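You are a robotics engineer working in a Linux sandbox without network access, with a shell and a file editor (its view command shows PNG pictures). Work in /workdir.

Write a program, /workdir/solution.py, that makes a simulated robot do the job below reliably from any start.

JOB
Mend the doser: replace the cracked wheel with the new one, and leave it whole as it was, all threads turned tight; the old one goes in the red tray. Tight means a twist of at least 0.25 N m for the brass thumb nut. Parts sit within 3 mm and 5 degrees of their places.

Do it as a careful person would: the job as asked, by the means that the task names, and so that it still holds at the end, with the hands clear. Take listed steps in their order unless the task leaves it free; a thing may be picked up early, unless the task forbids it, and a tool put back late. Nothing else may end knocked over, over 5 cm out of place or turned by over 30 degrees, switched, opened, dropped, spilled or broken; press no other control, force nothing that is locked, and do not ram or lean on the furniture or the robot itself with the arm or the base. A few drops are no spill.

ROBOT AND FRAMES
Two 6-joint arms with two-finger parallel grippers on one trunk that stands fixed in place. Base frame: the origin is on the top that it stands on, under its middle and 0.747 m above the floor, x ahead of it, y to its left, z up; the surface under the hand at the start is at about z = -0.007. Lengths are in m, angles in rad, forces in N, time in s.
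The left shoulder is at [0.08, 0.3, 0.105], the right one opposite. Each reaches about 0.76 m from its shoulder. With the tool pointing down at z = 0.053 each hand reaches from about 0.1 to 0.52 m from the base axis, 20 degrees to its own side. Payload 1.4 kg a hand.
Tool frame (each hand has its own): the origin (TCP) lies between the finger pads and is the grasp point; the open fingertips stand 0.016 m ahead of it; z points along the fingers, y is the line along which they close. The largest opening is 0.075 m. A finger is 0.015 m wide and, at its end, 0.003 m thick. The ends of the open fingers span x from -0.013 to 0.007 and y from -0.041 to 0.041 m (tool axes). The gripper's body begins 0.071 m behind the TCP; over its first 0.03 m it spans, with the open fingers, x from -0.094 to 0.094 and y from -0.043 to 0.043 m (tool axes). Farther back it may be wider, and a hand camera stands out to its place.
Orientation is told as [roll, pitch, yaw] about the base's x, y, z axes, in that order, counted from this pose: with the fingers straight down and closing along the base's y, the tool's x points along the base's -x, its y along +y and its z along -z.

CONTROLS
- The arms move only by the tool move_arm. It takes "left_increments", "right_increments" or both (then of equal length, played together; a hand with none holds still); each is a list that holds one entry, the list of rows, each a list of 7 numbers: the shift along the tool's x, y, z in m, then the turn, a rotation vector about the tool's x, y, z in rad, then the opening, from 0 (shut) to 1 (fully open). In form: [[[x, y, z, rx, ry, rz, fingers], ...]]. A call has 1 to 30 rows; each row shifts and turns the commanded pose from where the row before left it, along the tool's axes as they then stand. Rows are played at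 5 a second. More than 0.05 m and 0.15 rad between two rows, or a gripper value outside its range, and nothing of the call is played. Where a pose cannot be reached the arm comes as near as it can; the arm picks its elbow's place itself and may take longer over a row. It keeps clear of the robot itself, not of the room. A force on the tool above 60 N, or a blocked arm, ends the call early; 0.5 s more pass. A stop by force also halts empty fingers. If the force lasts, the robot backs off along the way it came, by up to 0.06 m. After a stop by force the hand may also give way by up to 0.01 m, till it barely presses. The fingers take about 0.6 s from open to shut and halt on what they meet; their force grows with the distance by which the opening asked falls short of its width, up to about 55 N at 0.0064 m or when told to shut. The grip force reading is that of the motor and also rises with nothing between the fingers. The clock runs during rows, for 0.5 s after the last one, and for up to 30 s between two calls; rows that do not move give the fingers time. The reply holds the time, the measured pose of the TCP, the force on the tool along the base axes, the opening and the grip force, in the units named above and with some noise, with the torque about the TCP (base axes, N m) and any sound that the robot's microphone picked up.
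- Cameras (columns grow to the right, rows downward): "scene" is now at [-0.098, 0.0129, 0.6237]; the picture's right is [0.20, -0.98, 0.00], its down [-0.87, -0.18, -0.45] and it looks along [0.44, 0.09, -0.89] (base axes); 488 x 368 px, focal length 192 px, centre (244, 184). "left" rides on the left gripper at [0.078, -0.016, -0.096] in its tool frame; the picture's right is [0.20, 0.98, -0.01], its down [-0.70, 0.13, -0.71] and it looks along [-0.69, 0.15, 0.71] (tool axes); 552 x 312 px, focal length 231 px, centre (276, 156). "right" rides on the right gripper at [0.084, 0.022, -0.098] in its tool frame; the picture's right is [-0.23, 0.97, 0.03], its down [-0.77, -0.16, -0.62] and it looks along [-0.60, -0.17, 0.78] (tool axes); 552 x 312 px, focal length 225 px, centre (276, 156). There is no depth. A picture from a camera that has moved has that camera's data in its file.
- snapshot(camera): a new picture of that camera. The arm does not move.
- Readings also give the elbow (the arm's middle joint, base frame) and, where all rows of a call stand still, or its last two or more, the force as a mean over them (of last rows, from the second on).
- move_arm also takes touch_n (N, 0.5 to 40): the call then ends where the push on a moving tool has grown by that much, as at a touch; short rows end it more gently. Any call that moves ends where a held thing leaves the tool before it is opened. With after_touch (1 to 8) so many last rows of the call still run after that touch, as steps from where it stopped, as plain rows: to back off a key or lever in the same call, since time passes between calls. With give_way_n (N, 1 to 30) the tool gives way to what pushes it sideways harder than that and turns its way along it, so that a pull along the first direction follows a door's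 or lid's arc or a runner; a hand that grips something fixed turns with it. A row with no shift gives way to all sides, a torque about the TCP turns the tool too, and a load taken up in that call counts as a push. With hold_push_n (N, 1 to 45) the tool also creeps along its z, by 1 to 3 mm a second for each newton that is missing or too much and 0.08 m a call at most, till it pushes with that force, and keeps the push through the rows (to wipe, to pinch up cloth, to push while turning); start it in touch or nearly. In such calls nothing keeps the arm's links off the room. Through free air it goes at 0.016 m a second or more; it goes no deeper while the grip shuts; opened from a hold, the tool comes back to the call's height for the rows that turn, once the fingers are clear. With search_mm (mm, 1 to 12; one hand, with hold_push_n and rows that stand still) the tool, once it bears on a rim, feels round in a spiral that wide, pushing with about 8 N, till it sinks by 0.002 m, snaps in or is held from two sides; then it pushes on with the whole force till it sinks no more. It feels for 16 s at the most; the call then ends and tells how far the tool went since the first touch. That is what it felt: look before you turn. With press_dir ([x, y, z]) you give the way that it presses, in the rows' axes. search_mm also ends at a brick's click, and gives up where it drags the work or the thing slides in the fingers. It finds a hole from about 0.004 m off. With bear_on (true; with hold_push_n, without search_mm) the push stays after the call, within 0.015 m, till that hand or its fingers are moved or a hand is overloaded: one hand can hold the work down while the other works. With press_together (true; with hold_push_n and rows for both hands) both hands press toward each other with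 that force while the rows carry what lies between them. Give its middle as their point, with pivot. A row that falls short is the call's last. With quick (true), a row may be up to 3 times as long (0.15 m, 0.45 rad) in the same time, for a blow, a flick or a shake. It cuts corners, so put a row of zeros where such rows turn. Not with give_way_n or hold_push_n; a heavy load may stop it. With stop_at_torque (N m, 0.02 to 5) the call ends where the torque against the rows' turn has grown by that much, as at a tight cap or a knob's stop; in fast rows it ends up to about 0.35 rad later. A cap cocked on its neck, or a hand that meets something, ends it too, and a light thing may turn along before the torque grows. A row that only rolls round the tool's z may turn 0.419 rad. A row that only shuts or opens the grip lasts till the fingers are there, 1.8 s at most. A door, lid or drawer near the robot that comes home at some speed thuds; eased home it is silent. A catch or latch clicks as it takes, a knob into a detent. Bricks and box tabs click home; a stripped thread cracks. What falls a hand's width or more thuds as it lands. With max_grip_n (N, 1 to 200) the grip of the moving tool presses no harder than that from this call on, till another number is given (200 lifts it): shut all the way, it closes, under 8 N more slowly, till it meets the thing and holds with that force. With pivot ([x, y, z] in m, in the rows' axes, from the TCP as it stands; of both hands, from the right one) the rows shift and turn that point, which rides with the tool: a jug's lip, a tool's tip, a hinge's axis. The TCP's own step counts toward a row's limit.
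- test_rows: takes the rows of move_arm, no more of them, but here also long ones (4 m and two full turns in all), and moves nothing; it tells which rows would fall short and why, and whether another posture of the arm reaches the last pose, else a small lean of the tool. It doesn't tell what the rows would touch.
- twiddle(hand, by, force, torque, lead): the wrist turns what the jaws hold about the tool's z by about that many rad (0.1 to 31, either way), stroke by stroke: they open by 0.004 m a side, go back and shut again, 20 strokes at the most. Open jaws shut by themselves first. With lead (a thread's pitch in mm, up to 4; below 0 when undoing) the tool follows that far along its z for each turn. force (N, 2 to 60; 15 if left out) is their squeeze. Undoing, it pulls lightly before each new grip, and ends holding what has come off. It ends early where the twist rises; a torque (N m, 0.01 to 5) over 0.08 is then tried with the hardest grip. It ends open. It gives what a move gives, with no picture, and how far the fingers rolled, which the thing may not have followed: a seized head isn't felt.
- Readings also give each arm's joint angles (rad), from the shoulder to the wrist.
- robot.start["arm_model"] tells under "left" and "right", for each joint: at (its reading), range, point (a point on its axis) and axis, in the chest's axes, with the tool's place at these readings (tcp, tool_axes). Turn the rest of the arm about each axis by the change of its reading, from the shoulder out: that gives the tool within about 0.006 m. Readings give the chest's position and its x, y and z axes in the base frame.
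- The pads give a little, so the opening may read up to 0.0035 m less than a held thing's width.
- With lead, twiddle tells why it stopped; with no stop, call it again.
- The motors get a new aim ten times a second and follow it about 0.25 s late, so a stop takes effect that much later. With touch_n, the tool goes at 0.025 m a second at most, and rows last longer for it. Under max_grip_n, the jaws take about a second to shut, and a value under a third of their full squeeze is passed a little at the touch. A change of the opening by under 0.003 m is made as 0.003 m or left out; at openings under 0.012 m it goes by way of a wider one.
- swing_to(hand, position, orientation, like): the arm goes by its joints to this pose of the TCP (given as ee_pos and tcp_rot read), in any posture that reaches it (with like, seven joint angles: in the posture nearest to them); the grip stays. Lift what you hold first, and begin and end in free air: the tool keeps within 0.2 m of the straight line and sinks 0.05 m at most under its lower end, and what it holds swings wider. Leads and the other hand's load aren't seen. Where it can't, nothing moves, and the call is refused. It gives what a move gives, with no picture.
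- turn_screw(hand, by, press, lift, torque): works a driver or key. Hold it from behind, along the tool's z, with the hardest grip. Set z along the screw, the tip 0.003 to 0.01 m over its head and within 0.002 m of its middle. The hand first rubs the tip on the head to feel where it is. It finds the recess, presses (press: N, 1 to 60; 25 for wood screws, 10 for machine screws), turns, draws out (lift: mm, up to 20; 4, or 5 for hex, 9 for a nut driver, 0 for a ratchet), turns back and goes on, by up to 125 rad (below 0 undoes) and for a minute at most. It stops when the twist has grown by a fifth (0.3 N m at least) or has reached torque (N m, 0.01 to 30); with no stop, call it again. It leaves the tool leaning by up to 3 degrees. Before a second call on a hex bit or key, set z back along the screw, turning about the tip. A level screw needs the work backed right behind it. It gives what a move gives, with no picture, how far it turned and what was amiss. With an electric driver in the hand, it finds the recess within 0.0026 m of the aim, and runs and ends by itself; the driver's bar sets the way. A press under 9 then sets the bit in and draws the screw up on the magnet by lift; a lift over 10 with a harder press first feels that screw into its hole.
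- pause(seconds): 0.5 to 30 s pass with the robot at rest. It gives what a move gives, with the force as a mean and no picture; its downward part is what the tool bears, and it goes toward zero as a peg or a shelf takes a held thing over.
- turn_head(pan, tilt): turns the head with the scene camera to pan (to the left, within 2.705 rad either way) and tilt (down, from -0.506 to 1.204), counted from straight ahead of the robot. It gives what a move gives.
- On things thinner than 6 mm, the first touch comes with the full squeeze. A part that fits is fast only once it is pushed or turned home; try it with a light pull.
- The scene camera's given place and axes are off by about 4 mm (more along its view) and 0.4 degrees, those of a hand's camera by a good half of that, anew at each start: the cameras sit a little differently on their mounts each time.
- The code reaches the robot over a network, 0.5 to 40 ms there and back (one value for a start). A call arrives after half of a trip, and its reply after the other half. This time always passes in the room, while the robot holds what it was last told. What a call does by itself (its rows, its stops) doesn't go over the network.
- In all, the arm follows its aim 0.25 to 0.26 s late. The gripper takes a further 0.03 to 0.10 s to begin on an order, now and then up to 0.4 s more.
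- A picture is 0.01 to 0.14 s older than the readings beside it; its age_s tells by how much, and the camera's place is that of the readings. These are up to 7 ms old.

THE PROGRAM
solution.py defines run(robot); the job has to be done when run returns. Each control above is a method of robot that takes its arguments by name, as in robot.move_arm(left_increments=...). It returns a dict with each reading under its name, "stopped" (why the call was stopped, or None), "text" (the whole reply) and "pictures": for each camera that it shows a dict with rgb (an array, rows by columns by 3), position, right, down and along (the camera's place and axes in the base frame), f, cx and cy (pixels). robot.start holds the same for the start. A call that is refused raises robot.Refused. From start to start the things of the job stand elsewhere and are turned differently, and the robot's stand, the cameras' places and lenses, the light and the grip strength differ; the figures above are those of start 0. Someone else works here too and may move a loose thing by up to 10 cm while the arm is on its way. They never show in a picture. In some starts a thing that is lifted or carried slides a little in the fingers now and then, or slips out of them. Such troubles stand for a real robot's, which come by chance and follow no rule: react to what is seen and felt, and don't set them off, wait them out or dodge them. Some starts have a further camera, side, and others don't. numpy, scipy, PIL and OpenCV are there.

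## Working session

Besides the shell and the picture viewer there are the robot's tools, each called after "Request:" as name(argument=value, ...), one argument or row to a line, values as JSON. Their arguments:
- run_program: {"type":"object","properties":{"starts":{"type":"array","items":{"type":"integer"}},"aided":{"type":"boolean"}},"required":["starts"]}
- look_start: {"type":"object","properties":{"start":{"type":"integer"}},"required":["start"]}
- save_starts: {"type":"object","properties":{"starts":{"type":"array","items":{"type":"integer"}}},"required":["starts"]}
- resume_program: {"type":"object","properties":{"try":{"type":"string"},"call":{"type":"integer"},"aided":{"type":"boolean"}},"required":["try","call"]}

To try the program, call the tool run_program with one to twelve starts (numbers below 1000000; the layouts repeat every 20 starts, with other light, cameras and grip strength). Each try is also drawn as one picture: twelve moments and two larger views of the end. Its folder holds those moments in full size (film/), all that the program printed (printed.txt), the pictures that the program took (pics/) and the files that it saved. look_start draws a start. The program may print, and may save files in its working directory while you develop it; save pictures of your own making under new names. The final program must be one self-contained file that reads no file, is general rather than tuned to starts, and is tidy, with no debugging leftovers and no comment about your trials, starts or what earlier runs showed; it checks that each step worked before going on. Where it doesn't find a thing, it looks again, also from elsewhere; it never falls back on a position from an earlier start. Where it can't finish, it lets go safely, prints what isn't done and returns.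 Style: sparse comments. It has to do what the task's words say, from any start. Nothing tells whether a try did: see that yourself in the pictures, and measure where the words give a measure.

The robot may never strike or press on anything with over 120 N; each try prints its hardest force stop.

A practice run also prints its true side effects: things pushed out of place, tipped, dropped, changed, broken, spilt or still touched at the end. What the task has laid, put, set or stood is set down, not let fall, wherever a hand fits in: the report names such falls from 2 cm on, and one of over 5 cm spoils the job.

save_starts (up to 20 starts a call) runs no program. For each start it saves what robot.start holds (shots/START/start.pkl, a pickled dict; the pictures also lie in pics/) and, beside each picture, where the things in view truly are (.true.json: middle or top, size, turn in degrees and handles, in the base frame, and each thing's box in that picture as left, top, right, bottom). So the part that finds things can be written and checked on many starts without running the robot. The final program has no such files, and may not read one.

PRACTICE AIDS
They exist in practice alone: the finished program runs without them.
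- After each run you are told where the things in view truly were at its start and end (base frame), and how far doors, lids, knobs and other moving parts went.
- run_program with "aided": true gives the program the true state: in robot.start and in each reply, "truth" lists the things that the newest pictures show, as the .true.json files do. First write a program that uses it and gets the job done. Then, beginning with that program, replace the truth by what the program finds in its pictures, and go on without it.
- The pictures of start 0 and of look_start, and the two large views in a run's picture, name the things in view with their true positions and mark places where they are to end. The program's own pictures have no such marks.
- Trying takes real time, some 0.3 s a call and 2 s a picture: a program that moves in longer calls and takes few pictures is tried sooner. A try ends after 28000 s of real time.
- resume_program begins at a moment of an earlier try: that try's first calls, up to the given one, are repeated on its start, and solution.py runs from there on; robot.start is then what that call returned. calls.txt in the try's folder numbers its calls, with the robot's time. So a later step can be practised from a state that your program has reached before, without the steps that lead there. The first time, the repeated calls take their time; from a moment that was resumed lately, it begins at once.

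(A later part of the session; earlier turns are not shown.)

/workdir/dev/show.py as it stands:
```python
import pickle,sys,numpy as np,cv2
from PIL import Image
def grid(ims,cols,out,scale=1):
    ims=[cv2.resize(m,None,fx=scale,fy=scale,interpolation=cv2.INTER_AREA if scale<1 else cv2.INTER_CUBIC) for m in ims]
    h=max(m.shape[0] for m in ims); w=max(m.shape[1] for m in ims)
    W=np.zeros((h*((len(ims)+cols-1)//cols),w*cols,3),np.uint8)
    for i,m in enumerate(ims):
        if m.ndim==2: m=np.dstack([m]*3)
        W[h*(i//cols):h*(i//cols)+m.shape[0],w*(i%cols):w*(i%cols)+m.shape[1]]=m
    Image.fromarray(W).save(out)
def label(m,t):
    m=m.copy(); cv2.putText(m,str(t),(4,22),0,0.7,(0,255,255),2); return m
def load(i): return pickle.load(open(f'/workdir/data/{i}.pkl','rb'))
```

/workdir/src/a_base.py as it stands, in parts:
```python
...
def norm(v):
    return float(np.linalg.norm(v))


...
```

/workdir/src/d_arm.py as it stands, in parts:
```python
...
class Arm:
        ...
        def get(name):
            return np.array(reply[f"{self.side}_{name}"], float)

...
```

```bash
cd /workdir && ls runs/019_start0 runs/019_start0/film | head -40; cut -c1-170 runs/019_start0/log.txt | grep -v settle | awk 'NR<40 || NR>150' | head -150; cat dev/x2.py
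```

```text
runs/019_start0:
calls.txt
film
film.png
log.txt
pics
printed.txt
solution.py
states.pkl
views.pkl

runs/019_start0/film:
00_0s.png
01_31s.png
02_67s.png
03_91s.png
04_114s.png
05_142s.png
06_199s.png
07_250s.png
08_316s.png
09_394s.png
10_547s.png
11_633s.png
  [18 18s] doser None -
  [18 18s] doser None -
  [18 18s] doser 0.75/86/0.9 [-0.1 -1.6 -0.8 -0.8 0.5 1.7]
  [18 18s] doser None -
  [18 18s] doser None -
  [18 18s] doser None -
  [18 18s] doser 0.66/340/1.2 [ -7.4 -9.4 -2.2 1.7 13.3 -46.2]
  [18 18s] doser None -
  [18 18s] doser None -
  [21 34s] doser 0.67/399/1.4 [-2.7 -1.4 0.7 -4.5 5.7 -3.2]
  [23 35s] doser 0.73/247/0.6 [ 0.8 -0. -0.2 0.2 -2. 2.1]
  [25 37s] doser 0.72/568/1.2 [-1. -0.5 -0.2 -6. 3.6 -0.5]
  [27 39s] doser 0.72/337/1.4 [-1.6 1.2 0.3 2.6 4.8 -0.2]
  [29 41s] doser 0.67/519/0.9 [-0.4 0.7 0.3 2.7 2.9 1.9]
  [31 43s] doser 0.67/409/0.9 [-0.2 0.4 0.4 4.3 0.7 0.5]
  [31 43s] spot red tray 0.75/75/1.9 0.43/63/3.7 0.90/83/2.1 0.90/81/1.6 0.88/51/3.3 0.83/51/4.2 0.91/58/1.7 0.34/56/1.0 0.19/64/0.5
  [31 43s] spot new wheel 0.81/174/2.3 0.22/206/2.9 0.20/202/3.1 0.09/189/4.7 0.72/209/2.1 0.13/144/2.7 0.23/205/2.8 0.23/155/4.3 0.13/200/3.9 0.86/211/1.7 0.85/203/1.6 0
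  [31 43s] === step 0 take_off knob band [ 6.4 8.2 5.2 3.6 6.3 10. ] trim [ 0.7 -5.3 -1.7 1.3 1.9 -0.6]
  [33 50s] doser 0.79/490/0.9 [ 0.2 0.8 -0.1 1.8 1.9 1.7]
  [36 54s] closed 29.8 [-0.7 0.2 -0.3 -2.6 3.8 0.5]
  [37 56s] TEXT ['heard: pop']
  [37 56s] lift [ 0.1 -0.4 -2.8 -1.5 -1.7 -0. ]
  [38 56s] held 0.77/43/0.8 [ 0.3 -0.4 -0.4 4. 5.6 -0. ]
  [40 59s] held 0.73/43/0.8 [ 0.6 -0.3 -0.4 0.4 2.1 0. ]
  [41 61s] down [-0.1 0.4 -0.7 -1.6 -2.5 -1.1]
  [43 63s] === step 1 take_off left thumb nut band [5.3 9.7 8.2 6.9 4.3 5.8] trim [ 3.3 -2.1 -3.8 2.9 -2. 2.4]
  [45 66s] doser 0.73/410/1.0 [ 0.7 0.2 -0.4 3.4 -1.1 -1.9]
  [50 70s] closed 23.8 [-0.1 -0.6 0.7 -3. -1.2 -1.3]
  [52 74s] pulled [-0.6 0.2 0.3] F[-3.5 -0.3 -7.1] T[ -7. -13. -1.] w23.5
  [56 79s] closed 23.5 [ -0.2 -0.3 -0.5 0.6 3.9 -2308.1]
  [58 83s] pulled [-0.8 0.1 0.3] F[-2.7 0.2 -6.7] T[-25. -21. 0.] w23.5
  [62 89s] closed 23.3 [ 0.1 -0.1 0. 2.6 -6.2 -2309.7]
  [64 92s] pulled [-0.9 0.5 0.2] F[-7.2 1.8 -8.9] T[-33. -27. 0.] w23.3
  [70 100s] closed 23.3 [ 0.1 -0.5 -0.6 -5.2 2.1 -2309.5]
  [72 103s] pulled [-0.6 0.4 0.2] F[-4.1 -0.2 -6.1] T[-6. -5. -1.] w23.3
  [76 109s] closed 23.3 [ -0.3 -0. -0.1 1. -3.3 -2308.5]
  [78 113s] pulled [-0.8 0.3 0.3] F[-4.1 0.2 -7.7] T[-17. -12. -3.] w23.3
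  [82 118s] closed 23.5 [ 0.5 -0.3 -0.3 1.8 -4.4 -2304. ]
  [84 122s] pulled [-0.9 0.4 0.5] F[-3.7 0.5 -6.7] T[-11. 15. -5.] w23.5
  [319 460s] turned [-0.4 -0.3 -0.1] 0.4 F[ 7.1 -4.3 2.7] T[ 5. 29. 13.] w23.8
  [325 467s] closed 23.5 [ 0.3 -0.3 -0.7 2.1 2.8 1291.6]
  [326 470s] TEXT ['stopped in row 10 (left hand): the torque grew by the amount asked; the commanded pose is now the measured one']
  [326 470s] turned [ 0.1 0.1 -0.2] 0.0 F[-3.7 3.6 -0.7] T[-14. 34. -29.] w23.0
  [330 476s] closed 23.5 [ 0.3 -1.1 -0.2 7.9 -0.9 1340.5]
  [332 477s] twist 240.0 [0.3 0. 0.1] F[-5.9 1.4 0. ] T[ -1. -31. 24.] w23.5
  [334 479s] twist 260.0 [0.4 0.1 0.2] F[-4.9 3.5 0.1] T[-6. 5. 26.] w23.3
  [336 481s] twist 320.0 [1.5 0.9 0.1] F[-4.3 1.5 0.4] T[17. 16. 32.] w23.0
  [338 483s] twist 420.0 [0.2 1.1 0.1] F[-4.3 2.9 -0.4] T[ 9. -2. 42.] w23.0
  [340 484s] twist 450.0 [0.9 0.9 0.2] F[-4.8 2.9 0.6] T[24. 7. 45.] w23.3
  [342 486s] twist 560.0 [0.9 0.8 0.2] F[-4.6 3. -0.1] T[16. 11. 56.] w23.3
  [344 488s] === step 8 screw_on right thumb nut band [ 8.7 12.1 13.3 10.4 5.4 5.4] trim [ 2.2 -2.5 1.6 -8.9 -0. -1.8]
  [346 492s] lying 0.85/63/0.8 [ 0.3 0.6 -0.8 0.8 0.1 0.2]
  [351 497s] closed 23.3 [-0.3 -3.1 0.6 -1.5 -0.9 13.9]
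  [353 499s] held 0.65/31/1.5 [-0.2 -1.6 0.6 3.5 -1.5 0.1]
  [355 502s] held 0.85/31/1.5 [1. 1.3 0.6 0.2 0.6 0. ]
  [355 502s] doser 0.61/290/1.5 [-0.3 -0.6 -0.4 -7.5 3.4 1.6]
  [355 502s] over [ 2.3 -4.1 -3. -20.9 2.4 -6. ]
  [360 506s] held 0.87/31/1.5 [ 1. 1.3 0.6 1. -0. -0. ]
  [360 506s] doser 0.64/313/0.9 [-0.5 -0.4 -0. -3.9 1.5 2.2]
  [360 506s] over [-1. 0.7 -0.9 6.1 1.1 4.8]
  [363 507s] held 0.86/31/1.5 [ 1. 1.4 0.6 0.6 0.3 -0. ]
  [363 507s] doser 0.63/296/1.1 [-0.3 -0.4 0.3 -4.1 1.2 2.2]
  [363 507s] over [ 0.1 -0.4 1.5 -0.7 -1.2 -1.4]
  [364 509s] lower [-0.5 -0.6 6.1 4.4 4.5 -0.5] F[-2.6 3.5 -0.4] T[ 3. -1. 7.] w23.3
  [365 511s] lower [ 0.2 -0.2 -0.4 -0.4 -0.5 2.4] F[ 2.6 -2.3 0.8] T[-9. 7. 4.] w23.3
  [366 514s] turned [ 0.2 -0.8 -0.1] 4.0 F[ 1.7 -4.8 2.7] T[-36. -23. 13.] w23.3
  [367 515s] pulled [-1.1 0.4 0.9] F[ -4.3 10.2 -15.8] T[-68. -29. -3.] w23.3
  [372 521s] closed 23.5 [ -0.3 -0.4 -0.7 -0. 4.2 834.8]
  [373 524s] turned [2.2 0.7 0.2] 3.4 F[ 1.5 -2.9 1.3] T[-48. -8. 14.] w23.5
  [379 531s] closed 23.5 [ -0.1 -0.4 -0.2 -1.2 0.2 834.8]
  [380 534s] turned [ 1.1 -0. -0.1] 2.8 F[-0.3 -0.9 0.8] T[ 5. 7. 11.] w23.5
  [385 540s] closed 23.8 [ 0.1 0.1 -0.3 0.8 0.8 836.2]
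  [386 543s] turned [-0. -0.4 0. ] 2.3 F[ 3.5 -5.7 3. ] T[-6. 6. 8.] w23.8
  [390 549s] closed 23.5 [ 0.4 -0.6 0.1 -1.9 1.4 835.3]
  [391 552s] turned [ 0.4 -0.3 -0.2] 1.7 F[-0.2 -1.6 2.4] T[-10. -3. 10.] w23.5
  [395 557s] closed 23.5 [ -0.3 -0.8 -0. -0.7 1.2 835.2]
  [396 560s] turned [1.5 0.7 0.2] 1.1 F[ 1.6 -2.4 4.3] T[-8. 13. 12.] w23.3
  [400 566s] closed 23.3 [ -0.3 -0.2 -0.1 0.6 1.1 838.1]
  [401 569s] turned [ 0.8 0.1 -0.1] 0.5 F[ 4. -6.3 3.3] T[13. 25. 10.] w23.3
  [405 574s] closed 23.3 [ 0.4 0.3 -0.6 2.4 -0.9 836.2]
  [406 577s] turned [-0.6 -0.8 0.1] 0.0 F[ 4.4 -7.4 4.1] T[41. 23. 11.] w23.3
  [410 583s] closed 23.5 [ 0.2 -0.1 1.9 -4. -2.1 833.6]
  [411 586s] turned [ 0.1 -0.4 -0.5] 0.0 F[ 2.9 -4.8 3. ] T[-13. 4. 14.] w23.5
  [418 593s] closed 23.5 [ 0.3 -0.6 0.4 -3.7 -0.5 836. ]
  [419 596s] TEXT ['stopped in row 9 (left hand): the torque grew by the amount asked; the commanded pose is now the measured one']
  [419 596s] turned [-0.1 0.2 -0.8] 0.0 F[-0.7 5. 0.4] T[ 18. 34. -22.] w23.0
  [425 603s] closed 23.3 [ 0.2 0.1 -0.5 -3.9 -1.1 833. ]
  [427 605s] twist 330.0 [ 0.7 -0. -0.2] F[-2.9 2.7 1.4] T[13. 22. 33.] w23.0
  [429 606s] twist 710.0 [ 0.9 -0.1 0.1] F[-6.2 5.7 -0.1] T[-22. -11. 71.] w23.3
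  [431 608s] twist 580.0 [ 0.6 0. -0. ] F[-2.8 0.9 -0.4] T[36. 22. 58.] w23.3
  [433 610s] === step 9 put_on knob band [ 5.3 10.9 15. 8.3 8. 7.6] trim [ -1.8 -6.4 7.4 -9. -1.2 -32.1]
  [435 614s] lying 0.80/84/0.8 [-2.1 0.9 -0.5 -0.2 0.4 1.5]
  [440 620s] closed 29.5 [-1.9 0.7 0. 1.7 4.7 1.3]
  [442 621s] held 0.73/43/0.7 [ 0.4 -0.1 -0.4 1.4 5. 0. ]
  [444 624s] held 0.73/43/1.0 [ 0.3 -0.2 -0.5 5.5 6.9 -0. ]
  [444 624s] doser 0.70/402/0.6 [-0.3 0.4 -0.1 -0.3 2.1 0.5]
  [444 624s] over [ 1.7 1.6 -1.6 -6. -14.7 -5.2]
  [446 625s] held 0.72/43/0.9 [ 0.3 -0.2 -0.5 5.3 6.5 -0. ]
  [446 625s] doser 0.71/399/1.0 [-0.1 0.5 0.3 0.6 3.5 1.1]
  [446 625s] over [ 0.2 0.5 -0.7 2. -0.6 -4.2]
  [447 627s] lower [-0.3 0.1 9.3 -1.4 1.5 -1.6] F[ 4. -4.2 0.2] T[0. 9. 0.] w29.5
  [448 628s] lower [ 0.5 -0.2 -0.4 0.1 0. 1.2] F[ 0.2 -1. 6.1] T[-6. 0. -3.] w29.5
  [449 630s] TEXT ['heard: snap']
  [449 630s] pushed [ 0.2 -0.3 -2.5 -10.1 -9.6 0.6] F[ 5.2 -4.3 18.4] T[37. 14. -3.] w29.5
def run(robot):
    rng=np.random.default_rng(1); log=[]
    for side in ('left','right'):
        a=Arm(robot,side); sg=np.sign(a.chain.base[1]); a.swing(a.reach(raised(a.hand(),0.06)))
        a.swing(a.reach(tool_pose(a.chain.base*[1,1,0]+0.28*direction(0.6*sg)+UP*0.15,0.6*sg,0.15))); q0=a.q.copy(); cmd=a.command.copy()
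        motors=lambda: a.chain.ik(a.told,a.q)
        for k in range(130):
            d=rng.choice([0,2,4,8,16,32],6)*MM*np.where(abs(a.q-q0)>0.03,-np.sign(a.q-q0),rng.choice([-1,1],6)); n=(1,1,4)[k%3]
            m0=motors(); T=a.chain.fk(cmd); rows=[]
            for s in eased(n):
                cmd=m0+d*s+np.sign(d)*a.BAND+a.trim; D=inv(T)@a.chain.fk(cmd); T=T@D; rows.append([*map(float,D[:3,3]),*map(float,rotvec(D[:3,:3])),1.0])
            a.read(robot.move_arm(**{side+'_increments':[rows]}),np.sign(d)); log.append((side,n,d,m0,cmd,motors()))
    pickle.dump(log,open('log.pkl','wb'))
```

View /workdir/start0/pics/000_scene.png

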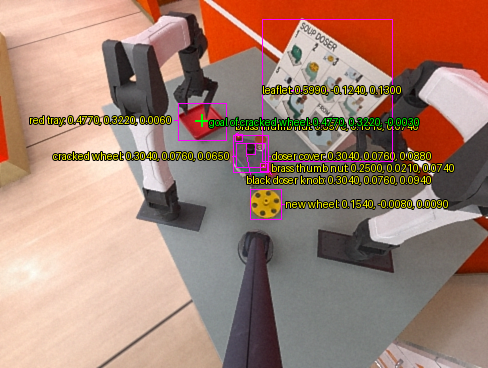

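```bash
cd /workdir && export OMP_NUM_THREADS=1 OPENBLAS_NUM_THREADS=1 && python - <<'E'
import json,glob,collections
names=collections.Counter(); big=[]
for i in range(20):
    s=set()
    for f in glob.glob(f'shots/{i}/pics/*.true.json'):
        t=json.load(open(f))
        t=t if isinstance(t,list) else t.get('things',t)
        for e in t:
            s.add(e['name'])
            if e['name']=='leaflet' and 'box' in e:
                b=e['box']; big.append(((b[2]-b[0])*(b[3]-b[1]),f,b))
    names.update(s)
print(names); big.sort(reverse=True); print(big[:8])
E
ls shots | head -30; cat runs/019_start3/printed.txt | head -20
```

```text
Counter({'leaflet': 20, 'red tray': 19, 'doser cover': 18, 'cracked wheel': 17, 'brass thumb nut': 15, 'new wheel': 15, 'black doser knob': 13, 'sealed noodle cup': 1})
[(106848, 'shots/3/pics/000_left.true.json', [0, 60, 424, 312]), (69938, 'shots/6/pics/000_right.true.json', [263, 70, 552, 312]), (69687, 'shots/2/pics/000_left.true.json', [0, 45, 261, 312]), (68704, 'shots/18/pics/000_right.true.json', [248, 86, 552, 312]), (63120, 'shots/4/pics/000_right.true.json', [289, 72, 552, 312]), (59787, 'shots/16/pics/000_left.true.json', [0, 39, 219, 312]), (59514, 'shots/13/pics/000_right.true.json', [279, 94, 552, 312]), (58830, 'shots/1/pics/000_left.true.json', [0, 90, 265, 312])]
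0
1
10
11
12
13
14
15
16
17
18
19
2
3
4
5
6
7
8
9
ended: Failed('the cover is not to be seen in the hand')
calls 220 pics 26 clock 330.1 real 372
```

```bash
cd /workdir && export OMP_NUM_THREADS=1 OPENBLAS_NUM_THREADS=1 && python - <<'E'
import json,glob,sys
sys.path.insert(0,'dev')
from show import *
ims=[]
for i in range(20):
    t=json.load(open(f'shots/{i}/pics/000_scene.true.json'))
    t=t if isinstance(t,list) else t.get('things',t)
    for e in t:
        if e['name']=='leaflet':
            b=e['box']; im=np.array(Image.open(f'shots/{i}/pics/000_scene.png').convert('RGB'))[b[1]:b[3],b[0]:b[2]]
            if im.size>30000: ims.append(label(cv2.resize(im,None,fx=3,fy=3,interpolation=cv2.INTER_CUBIC),i))
print(len(ims))
grid(ims[:3]+[np.array(Image.open(f'shots/{i}').convert('RGB')) for i in ('3/pics/000_left.png',)],2,'pics/a.png')
E
```

```text
9
```

View /workdir/pics/a.png

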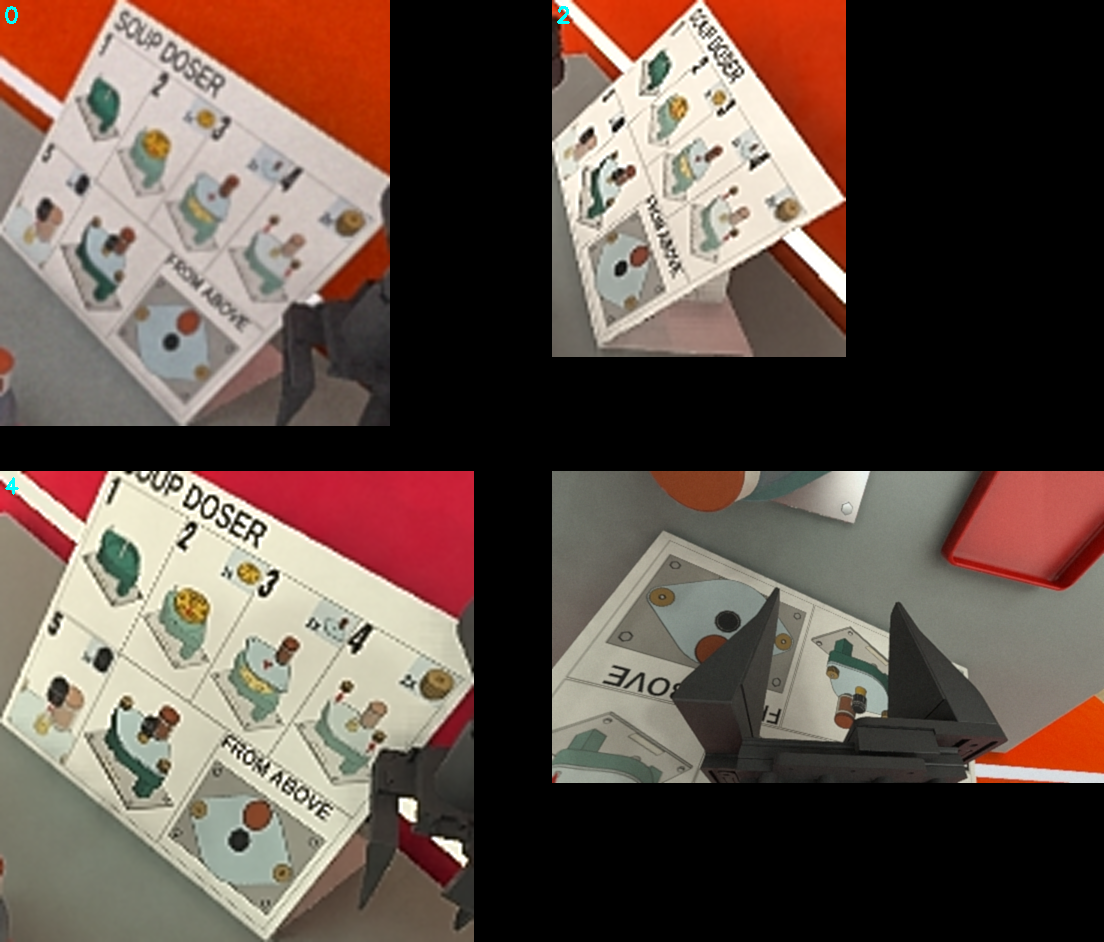

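```bash
cd /workdir && export OMP_NUM_THREADS=1 OPENBLAS_NUM_THREADS=1 && cat dev/moved.py dev/t9.py && python dev/moved.py runs/019* runs/016* runs/017* 2>&1 | cut -c1-220 | head -50
```

```text
import pickle,sys,numpy as np
for run in sys.argv[1:]:
    V=pickle.load(open(run+'/views.pkl','rb')); last={}; out=[]
    for v in V:
        for t in v['truth']:
            n=t['name']
            if n in('leaflet','red tray','new wheel','black doser knob'):
                if n in last and t['centre'][2]<0.2 and (n=='leaflet' or max(t['centre'][2],last[n][1]['centre'][2])<0.018) and np.linalg.norm(np.subtract(t['centre'],last[n][1]['centre'])[:2])>0.004: out.append('%s %d-%d %dmm %ddeg'%(n,last[n][0],v['call'],1e3*np.linalg.norm(np.subtract(t['centre'],last[n][1]['centre'])),t['yaw']-last[n][1]['yaw']))
                last[n]=(v['call'],t)
    print(run,out)
from common import *
ims=[]
for i in map(int,sys.argv[2:]):
    d,arms,views,sc=cached(i); t0=time.time()
    for P in (sc.new,sc.tray):
        t=d['things'][P.name]; P.T=pose([*t['centre'][:2],sc.table],UP*np.radians(t['yaw']))
    sc.map_table([v for v in views if v.tag!='wheel'])
    for a in arms.values(): a.q=a.reach(tool_pose(a.chain.base*[1,1,0]+0.2*direction(0.9*np.sign(a.chain.base[1]))+UP*0.2,0.9*np.sign(a.chain.base[1]),0.3))
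    main=min(arms.values(),key=lambda a:norm(a.chain.base-sc.doser[:3,3])); out=[]
    def desc(a,H):
        q=a.joints(H); return '%s r%.2f roll%.1f p%.2f'%(a.side[0],norm((H[:3,3]-a.chain.base)[:2]),q[5],np.pi-slant(H))
    try:
        pl=Planner(sc,main,sc.cover); sc.cover.T=pl.spare_place(tool_pose(sc.cover.handle*sc.unit,0))
        for P in [sc.knob,*sc.nuts,sc.cover]:
            pl=Planner(sc,main,P); c,G=pl.grip(sc.seat(P)); T=pl.spare_place(G)
            main.q=main.joints(raised(sc.seat(P)@G,P.depth*sc.unit+0.006)); body=np.vstack([pl.body,apply(inv(G),P.shape.marks[:,:3]*sc.unit)])
            R=route(main,main.joints(raised(T@G,0.02)),body,pl.posts)
            out.append('%s %.1f %s>%s z%.2f'%(P.name[:5],c,desc(main,sc.seat(P)@G),desc(main,T@G)[2:-6],max(main.hand(q)[2,3] for q in R))); P.T=T; P.seated=False
        for P,src,goals,ts in ((sc.old,sc.seat(sc.old),turned(sc.tray.T,0),False),(sc.new,sc.new.T,turned(sc.seat(sc.new),np.pi/3),True)):
            for a in arms.values():
                keep={b:b.q for b in arms.values()}
                if a is not main: main.q=main.reach(tool_pose(main.chain.base*[1,1,0]+0.2*direction(0.9*np.sign(main.chain.base[1]))+UP*0.2,0.9*np.sign(main.chain.base[1]),0.3))
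                pl=Planner(sc,a,P); c,G=pl.grip(src,goals,ts)
                if G is not None: out.append('%s %.1f %s>%s'%(P.name[:3],c,desc(a,src@G),desc(a,pl.best_of(goals,G,ts)[1]@G)[2:-6]))
            P.seated=False
    except Failed as e: out.append('FAIL '+str(e))
    print(i,'%.0fs'%(time.time()-t0),' | '.join(out),flush=True)
    g=sc.ground[80:250]; col=np.array([np.where(v.shows(g)[...,None],v.image[v.pixels(v.project(g))],np.nan) for v in views]); m=np.ascontiguousarray(np.nan_to_num(np.nanmedian(col,0)).astype(np.uint8))
    for P,c in zip([sc.knob,*sc.nuts,sc.cover],[(0,0,0),(255,255,0),(255,160,0),(0,0,255)]):
        if P.T is not None:
            ij=((apply(P.T,P.shape.marks[:,:3]*sc.unit)-g[0,0])[:,:2]/CELL).round().astype(int); m[ij[:,0],ij[:,1]]=c
    ims.append(label(np.ascontiguousarray(m[::-1,::-1]),i))
grid(ims,4,sys.argv[1],1.3)
runs/019_start0 []
runs/019_start1 []
runs/019_start2 []
runs/019_start3 ['leaflet 218-220 34mm 11deg']
runs/019_start5 []
runs/019_start6 []
runs/019_start7 []
runs/019_start8 []
runs/016_start11 []
runs/016_start4 []
runs/017_start4 []
```

```bash
cd /workdir && export OMP_NUM_THREADS=1 OPENBLAS_NUM_THREADS=1 && python - <<'E'
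import json,glob,numpy as np
np.set_printoptions(precision=3,suppress=True,linewidth=200)
for i in range(20):
    T={}
    for f in glob.glob(f'shots/{i}/pics/*.true.json'):
        t=json.load(open(f)); t=t if isinstance(t,list) else t.get('things',t)
        for e in t: T[e['name']]=e
    import pickle
    d=pickle.load(open(f'data/{i}.pkl','rb'))
    if i==0: print(d.keys(), T['leaflet'])
    T.update(d.get('truth',{}))
    g=lambda k: np.array(T[k]['centre'][:2]) if k in T else None
    print(i,'doser',g('cracked wheel'),round(T['doser cover']['yaw']+90),'wheel',g('new wheel'),'tray',g('red tray'),'leaf',g('leaflet'),T['leaflet'].get('yaw'))
E
```

```text
dict_keys(['start', 'log', 'tr', 'things']) {'name': 'leaflet', 'centre': [0.599, -0.124, 0.13], 'size': [0.433, 0.198, 0.273], 'yaw': -137.0, 'tilt': 0, 'foot_top_z': [-0.007, 0.267], 'box': [0, 150, 96, 312]}
0 doser [0.304 0.076] -44 wheel [ 0.154 -0.008] tray [0.477 0.322] leaf [ 0.599 -0.124] -137.0Traceback (most recent call last):
  File "<stdin>", line 13, in <module>
KeyError: 'doser cover'
```

```bash
cd /workdir && export OMP_NUM_THREADS=1 OPENBLAS_NUM_THREADS=1 && python - <<'E'
import json,glob,numpy as np,pickle
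np.set_printoptions(precision=3,suppress=True,linewidth=200)
for i in range(20):
    T=pickle.load(open(f'data/{i}.pkl','rb'))['things']
    g=lambda k: np.array(T[k]['centre'][:2])
    a=np.radians(T['doser cover']['yaw']+90); R=np.array([[np.cos(a),np.sin(a)],[-np.sin(a),np.cos(a)]]); l=lambda k:R@(g(k)-g('cracked wheel'))
    b=np.array([0.06,0.3*np.sign(g('cracked wheel')[1])]); r=lambda k: '%.2f/%.2f'%(np.linalg.norm(g(k)-b),np.linalg.norm(g(k)-b*[1,-1]))
    print(i,'doser',g('cracked wheel'),round(np.degrees(a)),r('cracked wheel'),'wheel',l('new wheel'),r('new wheel'),'tray',l('red tray'),r('red tray'),'leaf',l('leaflet'),round(T['leaflet']['yaw']+90-np.degrees(a)))
E
```

```text
0 doser [0.304 0.076] -44 0.33/0.45 wheel [-0.05  -0.165] 0.32/0.31 tray [-0.046  0.297] 0.42/0.75 leaf [0.351 0.061] -3
1 doser [ 0.313 -0.056] 6 0.35/0.44 wheel [ 0.03  -0.263] 0.31/0.69 tray [-0.03   0.266] 0.54/0.22 leaf [0.307 0.09 ] 15
2 doser [0.347 0.234] -39 0.29/0.61 wheel [-0.135 -0.104] 0.13/0.55 tray [-0.043  0.268] 0.45/0.88 leaf [0.307 0.103] -17
3 doser [0.198 0.229] -7 0.16/0.55 wheel [-0.023 -0.222] 0.30/0.32 tray [0.    0.275] 0.27/0.82 leaf [0.272 0.106] -14
4 doser [0.299 0.166] -42 0.27/0.52 wheel [-0.105 -0.193] 0.21/0.39 tray [-0.014  0.283] 0.43/0.80 leaf [0.348 0.067] 7
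5 doser [ 0.31  -0.322] 232 0.25/0.67 wheel [-0.177 -0.084] 0.34/0.52 tray [-0.047  0.292] 0.54/0.92 leaf [0.299 0.106] -5
6 doser [0.378 0.15 ] -46 0.35/0.55 wheel [-0.002 -0.376] 0.41/0.20 tray [-0.021  0.252] 0.49/0.80 leaf [ 0.322 -0.103] 7
7 doser [0.307 0.166] -47 0.28/0.53 wheel [-0.062 -0.201] 0.23/0.38 tray [-0.054  0.279] 0.42/0.81 leaf [0.293 0.123] 3
8 doser [0.368 0.22 ] -49 0.32/0.60 wheel [ 0.055 -0.331] 0.35/0.28 tray [-0.051  0.276] 0.50/0.88 leaf [0.361 0.042] -2
9 doser [ 0.312 -0.069] 4 0.34/0.45 wheel [ 0.034 -0.183] 0.30/0.63 tray [-0.016  0.278] 0.55/0.24 leaf [0.3   0.037] 2
10 doser [ 0.314 -0.095] 2 0.33/0.47 wheel [-0.16  -0.106] 0.14/0.52 tray [-0.037  0.253] 0.50/0.25 leaf [0.339 0.05 ] 4
11 doser [ 0.313 -0.068] 5 0.34/0.45 wheel [-0.031 -0.209] 0.24/0.63 tray [-0.027  0.252] 0.52/0.24 leaf [0.288 0.021] -9
12 doser [0.379 0.163] -51 0.35/0.56 wheel [ 0.049 -0.378] 0.42/0.20 tray [-0.052  0.28 ] 0.51/0.85 leaf [0.31  0.094] 3
13 doser [0.32  0.164] -48 0.29/0.53 wheel [ 0.049 -0.228] 0.35/0.30 tray [-0.029  0.294] 0.47/0.82 leaf [0.321 0.083] 14
14 doser [0.3   0.135] -47 0.29/0.50 wheel [ 0.065 -0.196] 0.37/0.29 tray [-0.055  0.283] 0.41/0.78 leaf [0.324 0.057] -4
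15 doser [0.306 0.104] -47 0.31/0.47 wheel [ 0.011 -0.189] 0.35/0.29 tray [-0.019  0.255] 0.42/0.73 leaf [0.298 0.068] 7
16 doser [0.343 0.206] -38 0.30/0.58 wheel [-0.025 -0.211] 0.28/0.38 tray [-0.017  0.264] 0.45/0.84 leaf [ 0.263 -0.018] -21
17 doser [ 0.281 -0.098] 5 0.30/0.46 wheel [ 0.095 -0.218] 0.34/0.69 tray [-0.008  0.287] 0.52/0.22 leaf [0.294 0.006] 9
18 doser [ 0.292 -0.09 ] 7 0.31/0.45 wheel [-0.023 -0.301] 0.26/0.73 tray [-0.039  0.277] 0.51/0.20 leaf [ 0.276 -0.069] 0
19 doser [ 0.341 -0.097] 6 0.35/0.49 wheel [-0.038 -0.339] 0.31/0.79 tray [-0.013  0.29 ] 0.54/0.26 leaf [ 0.271 -0.013] 18
```

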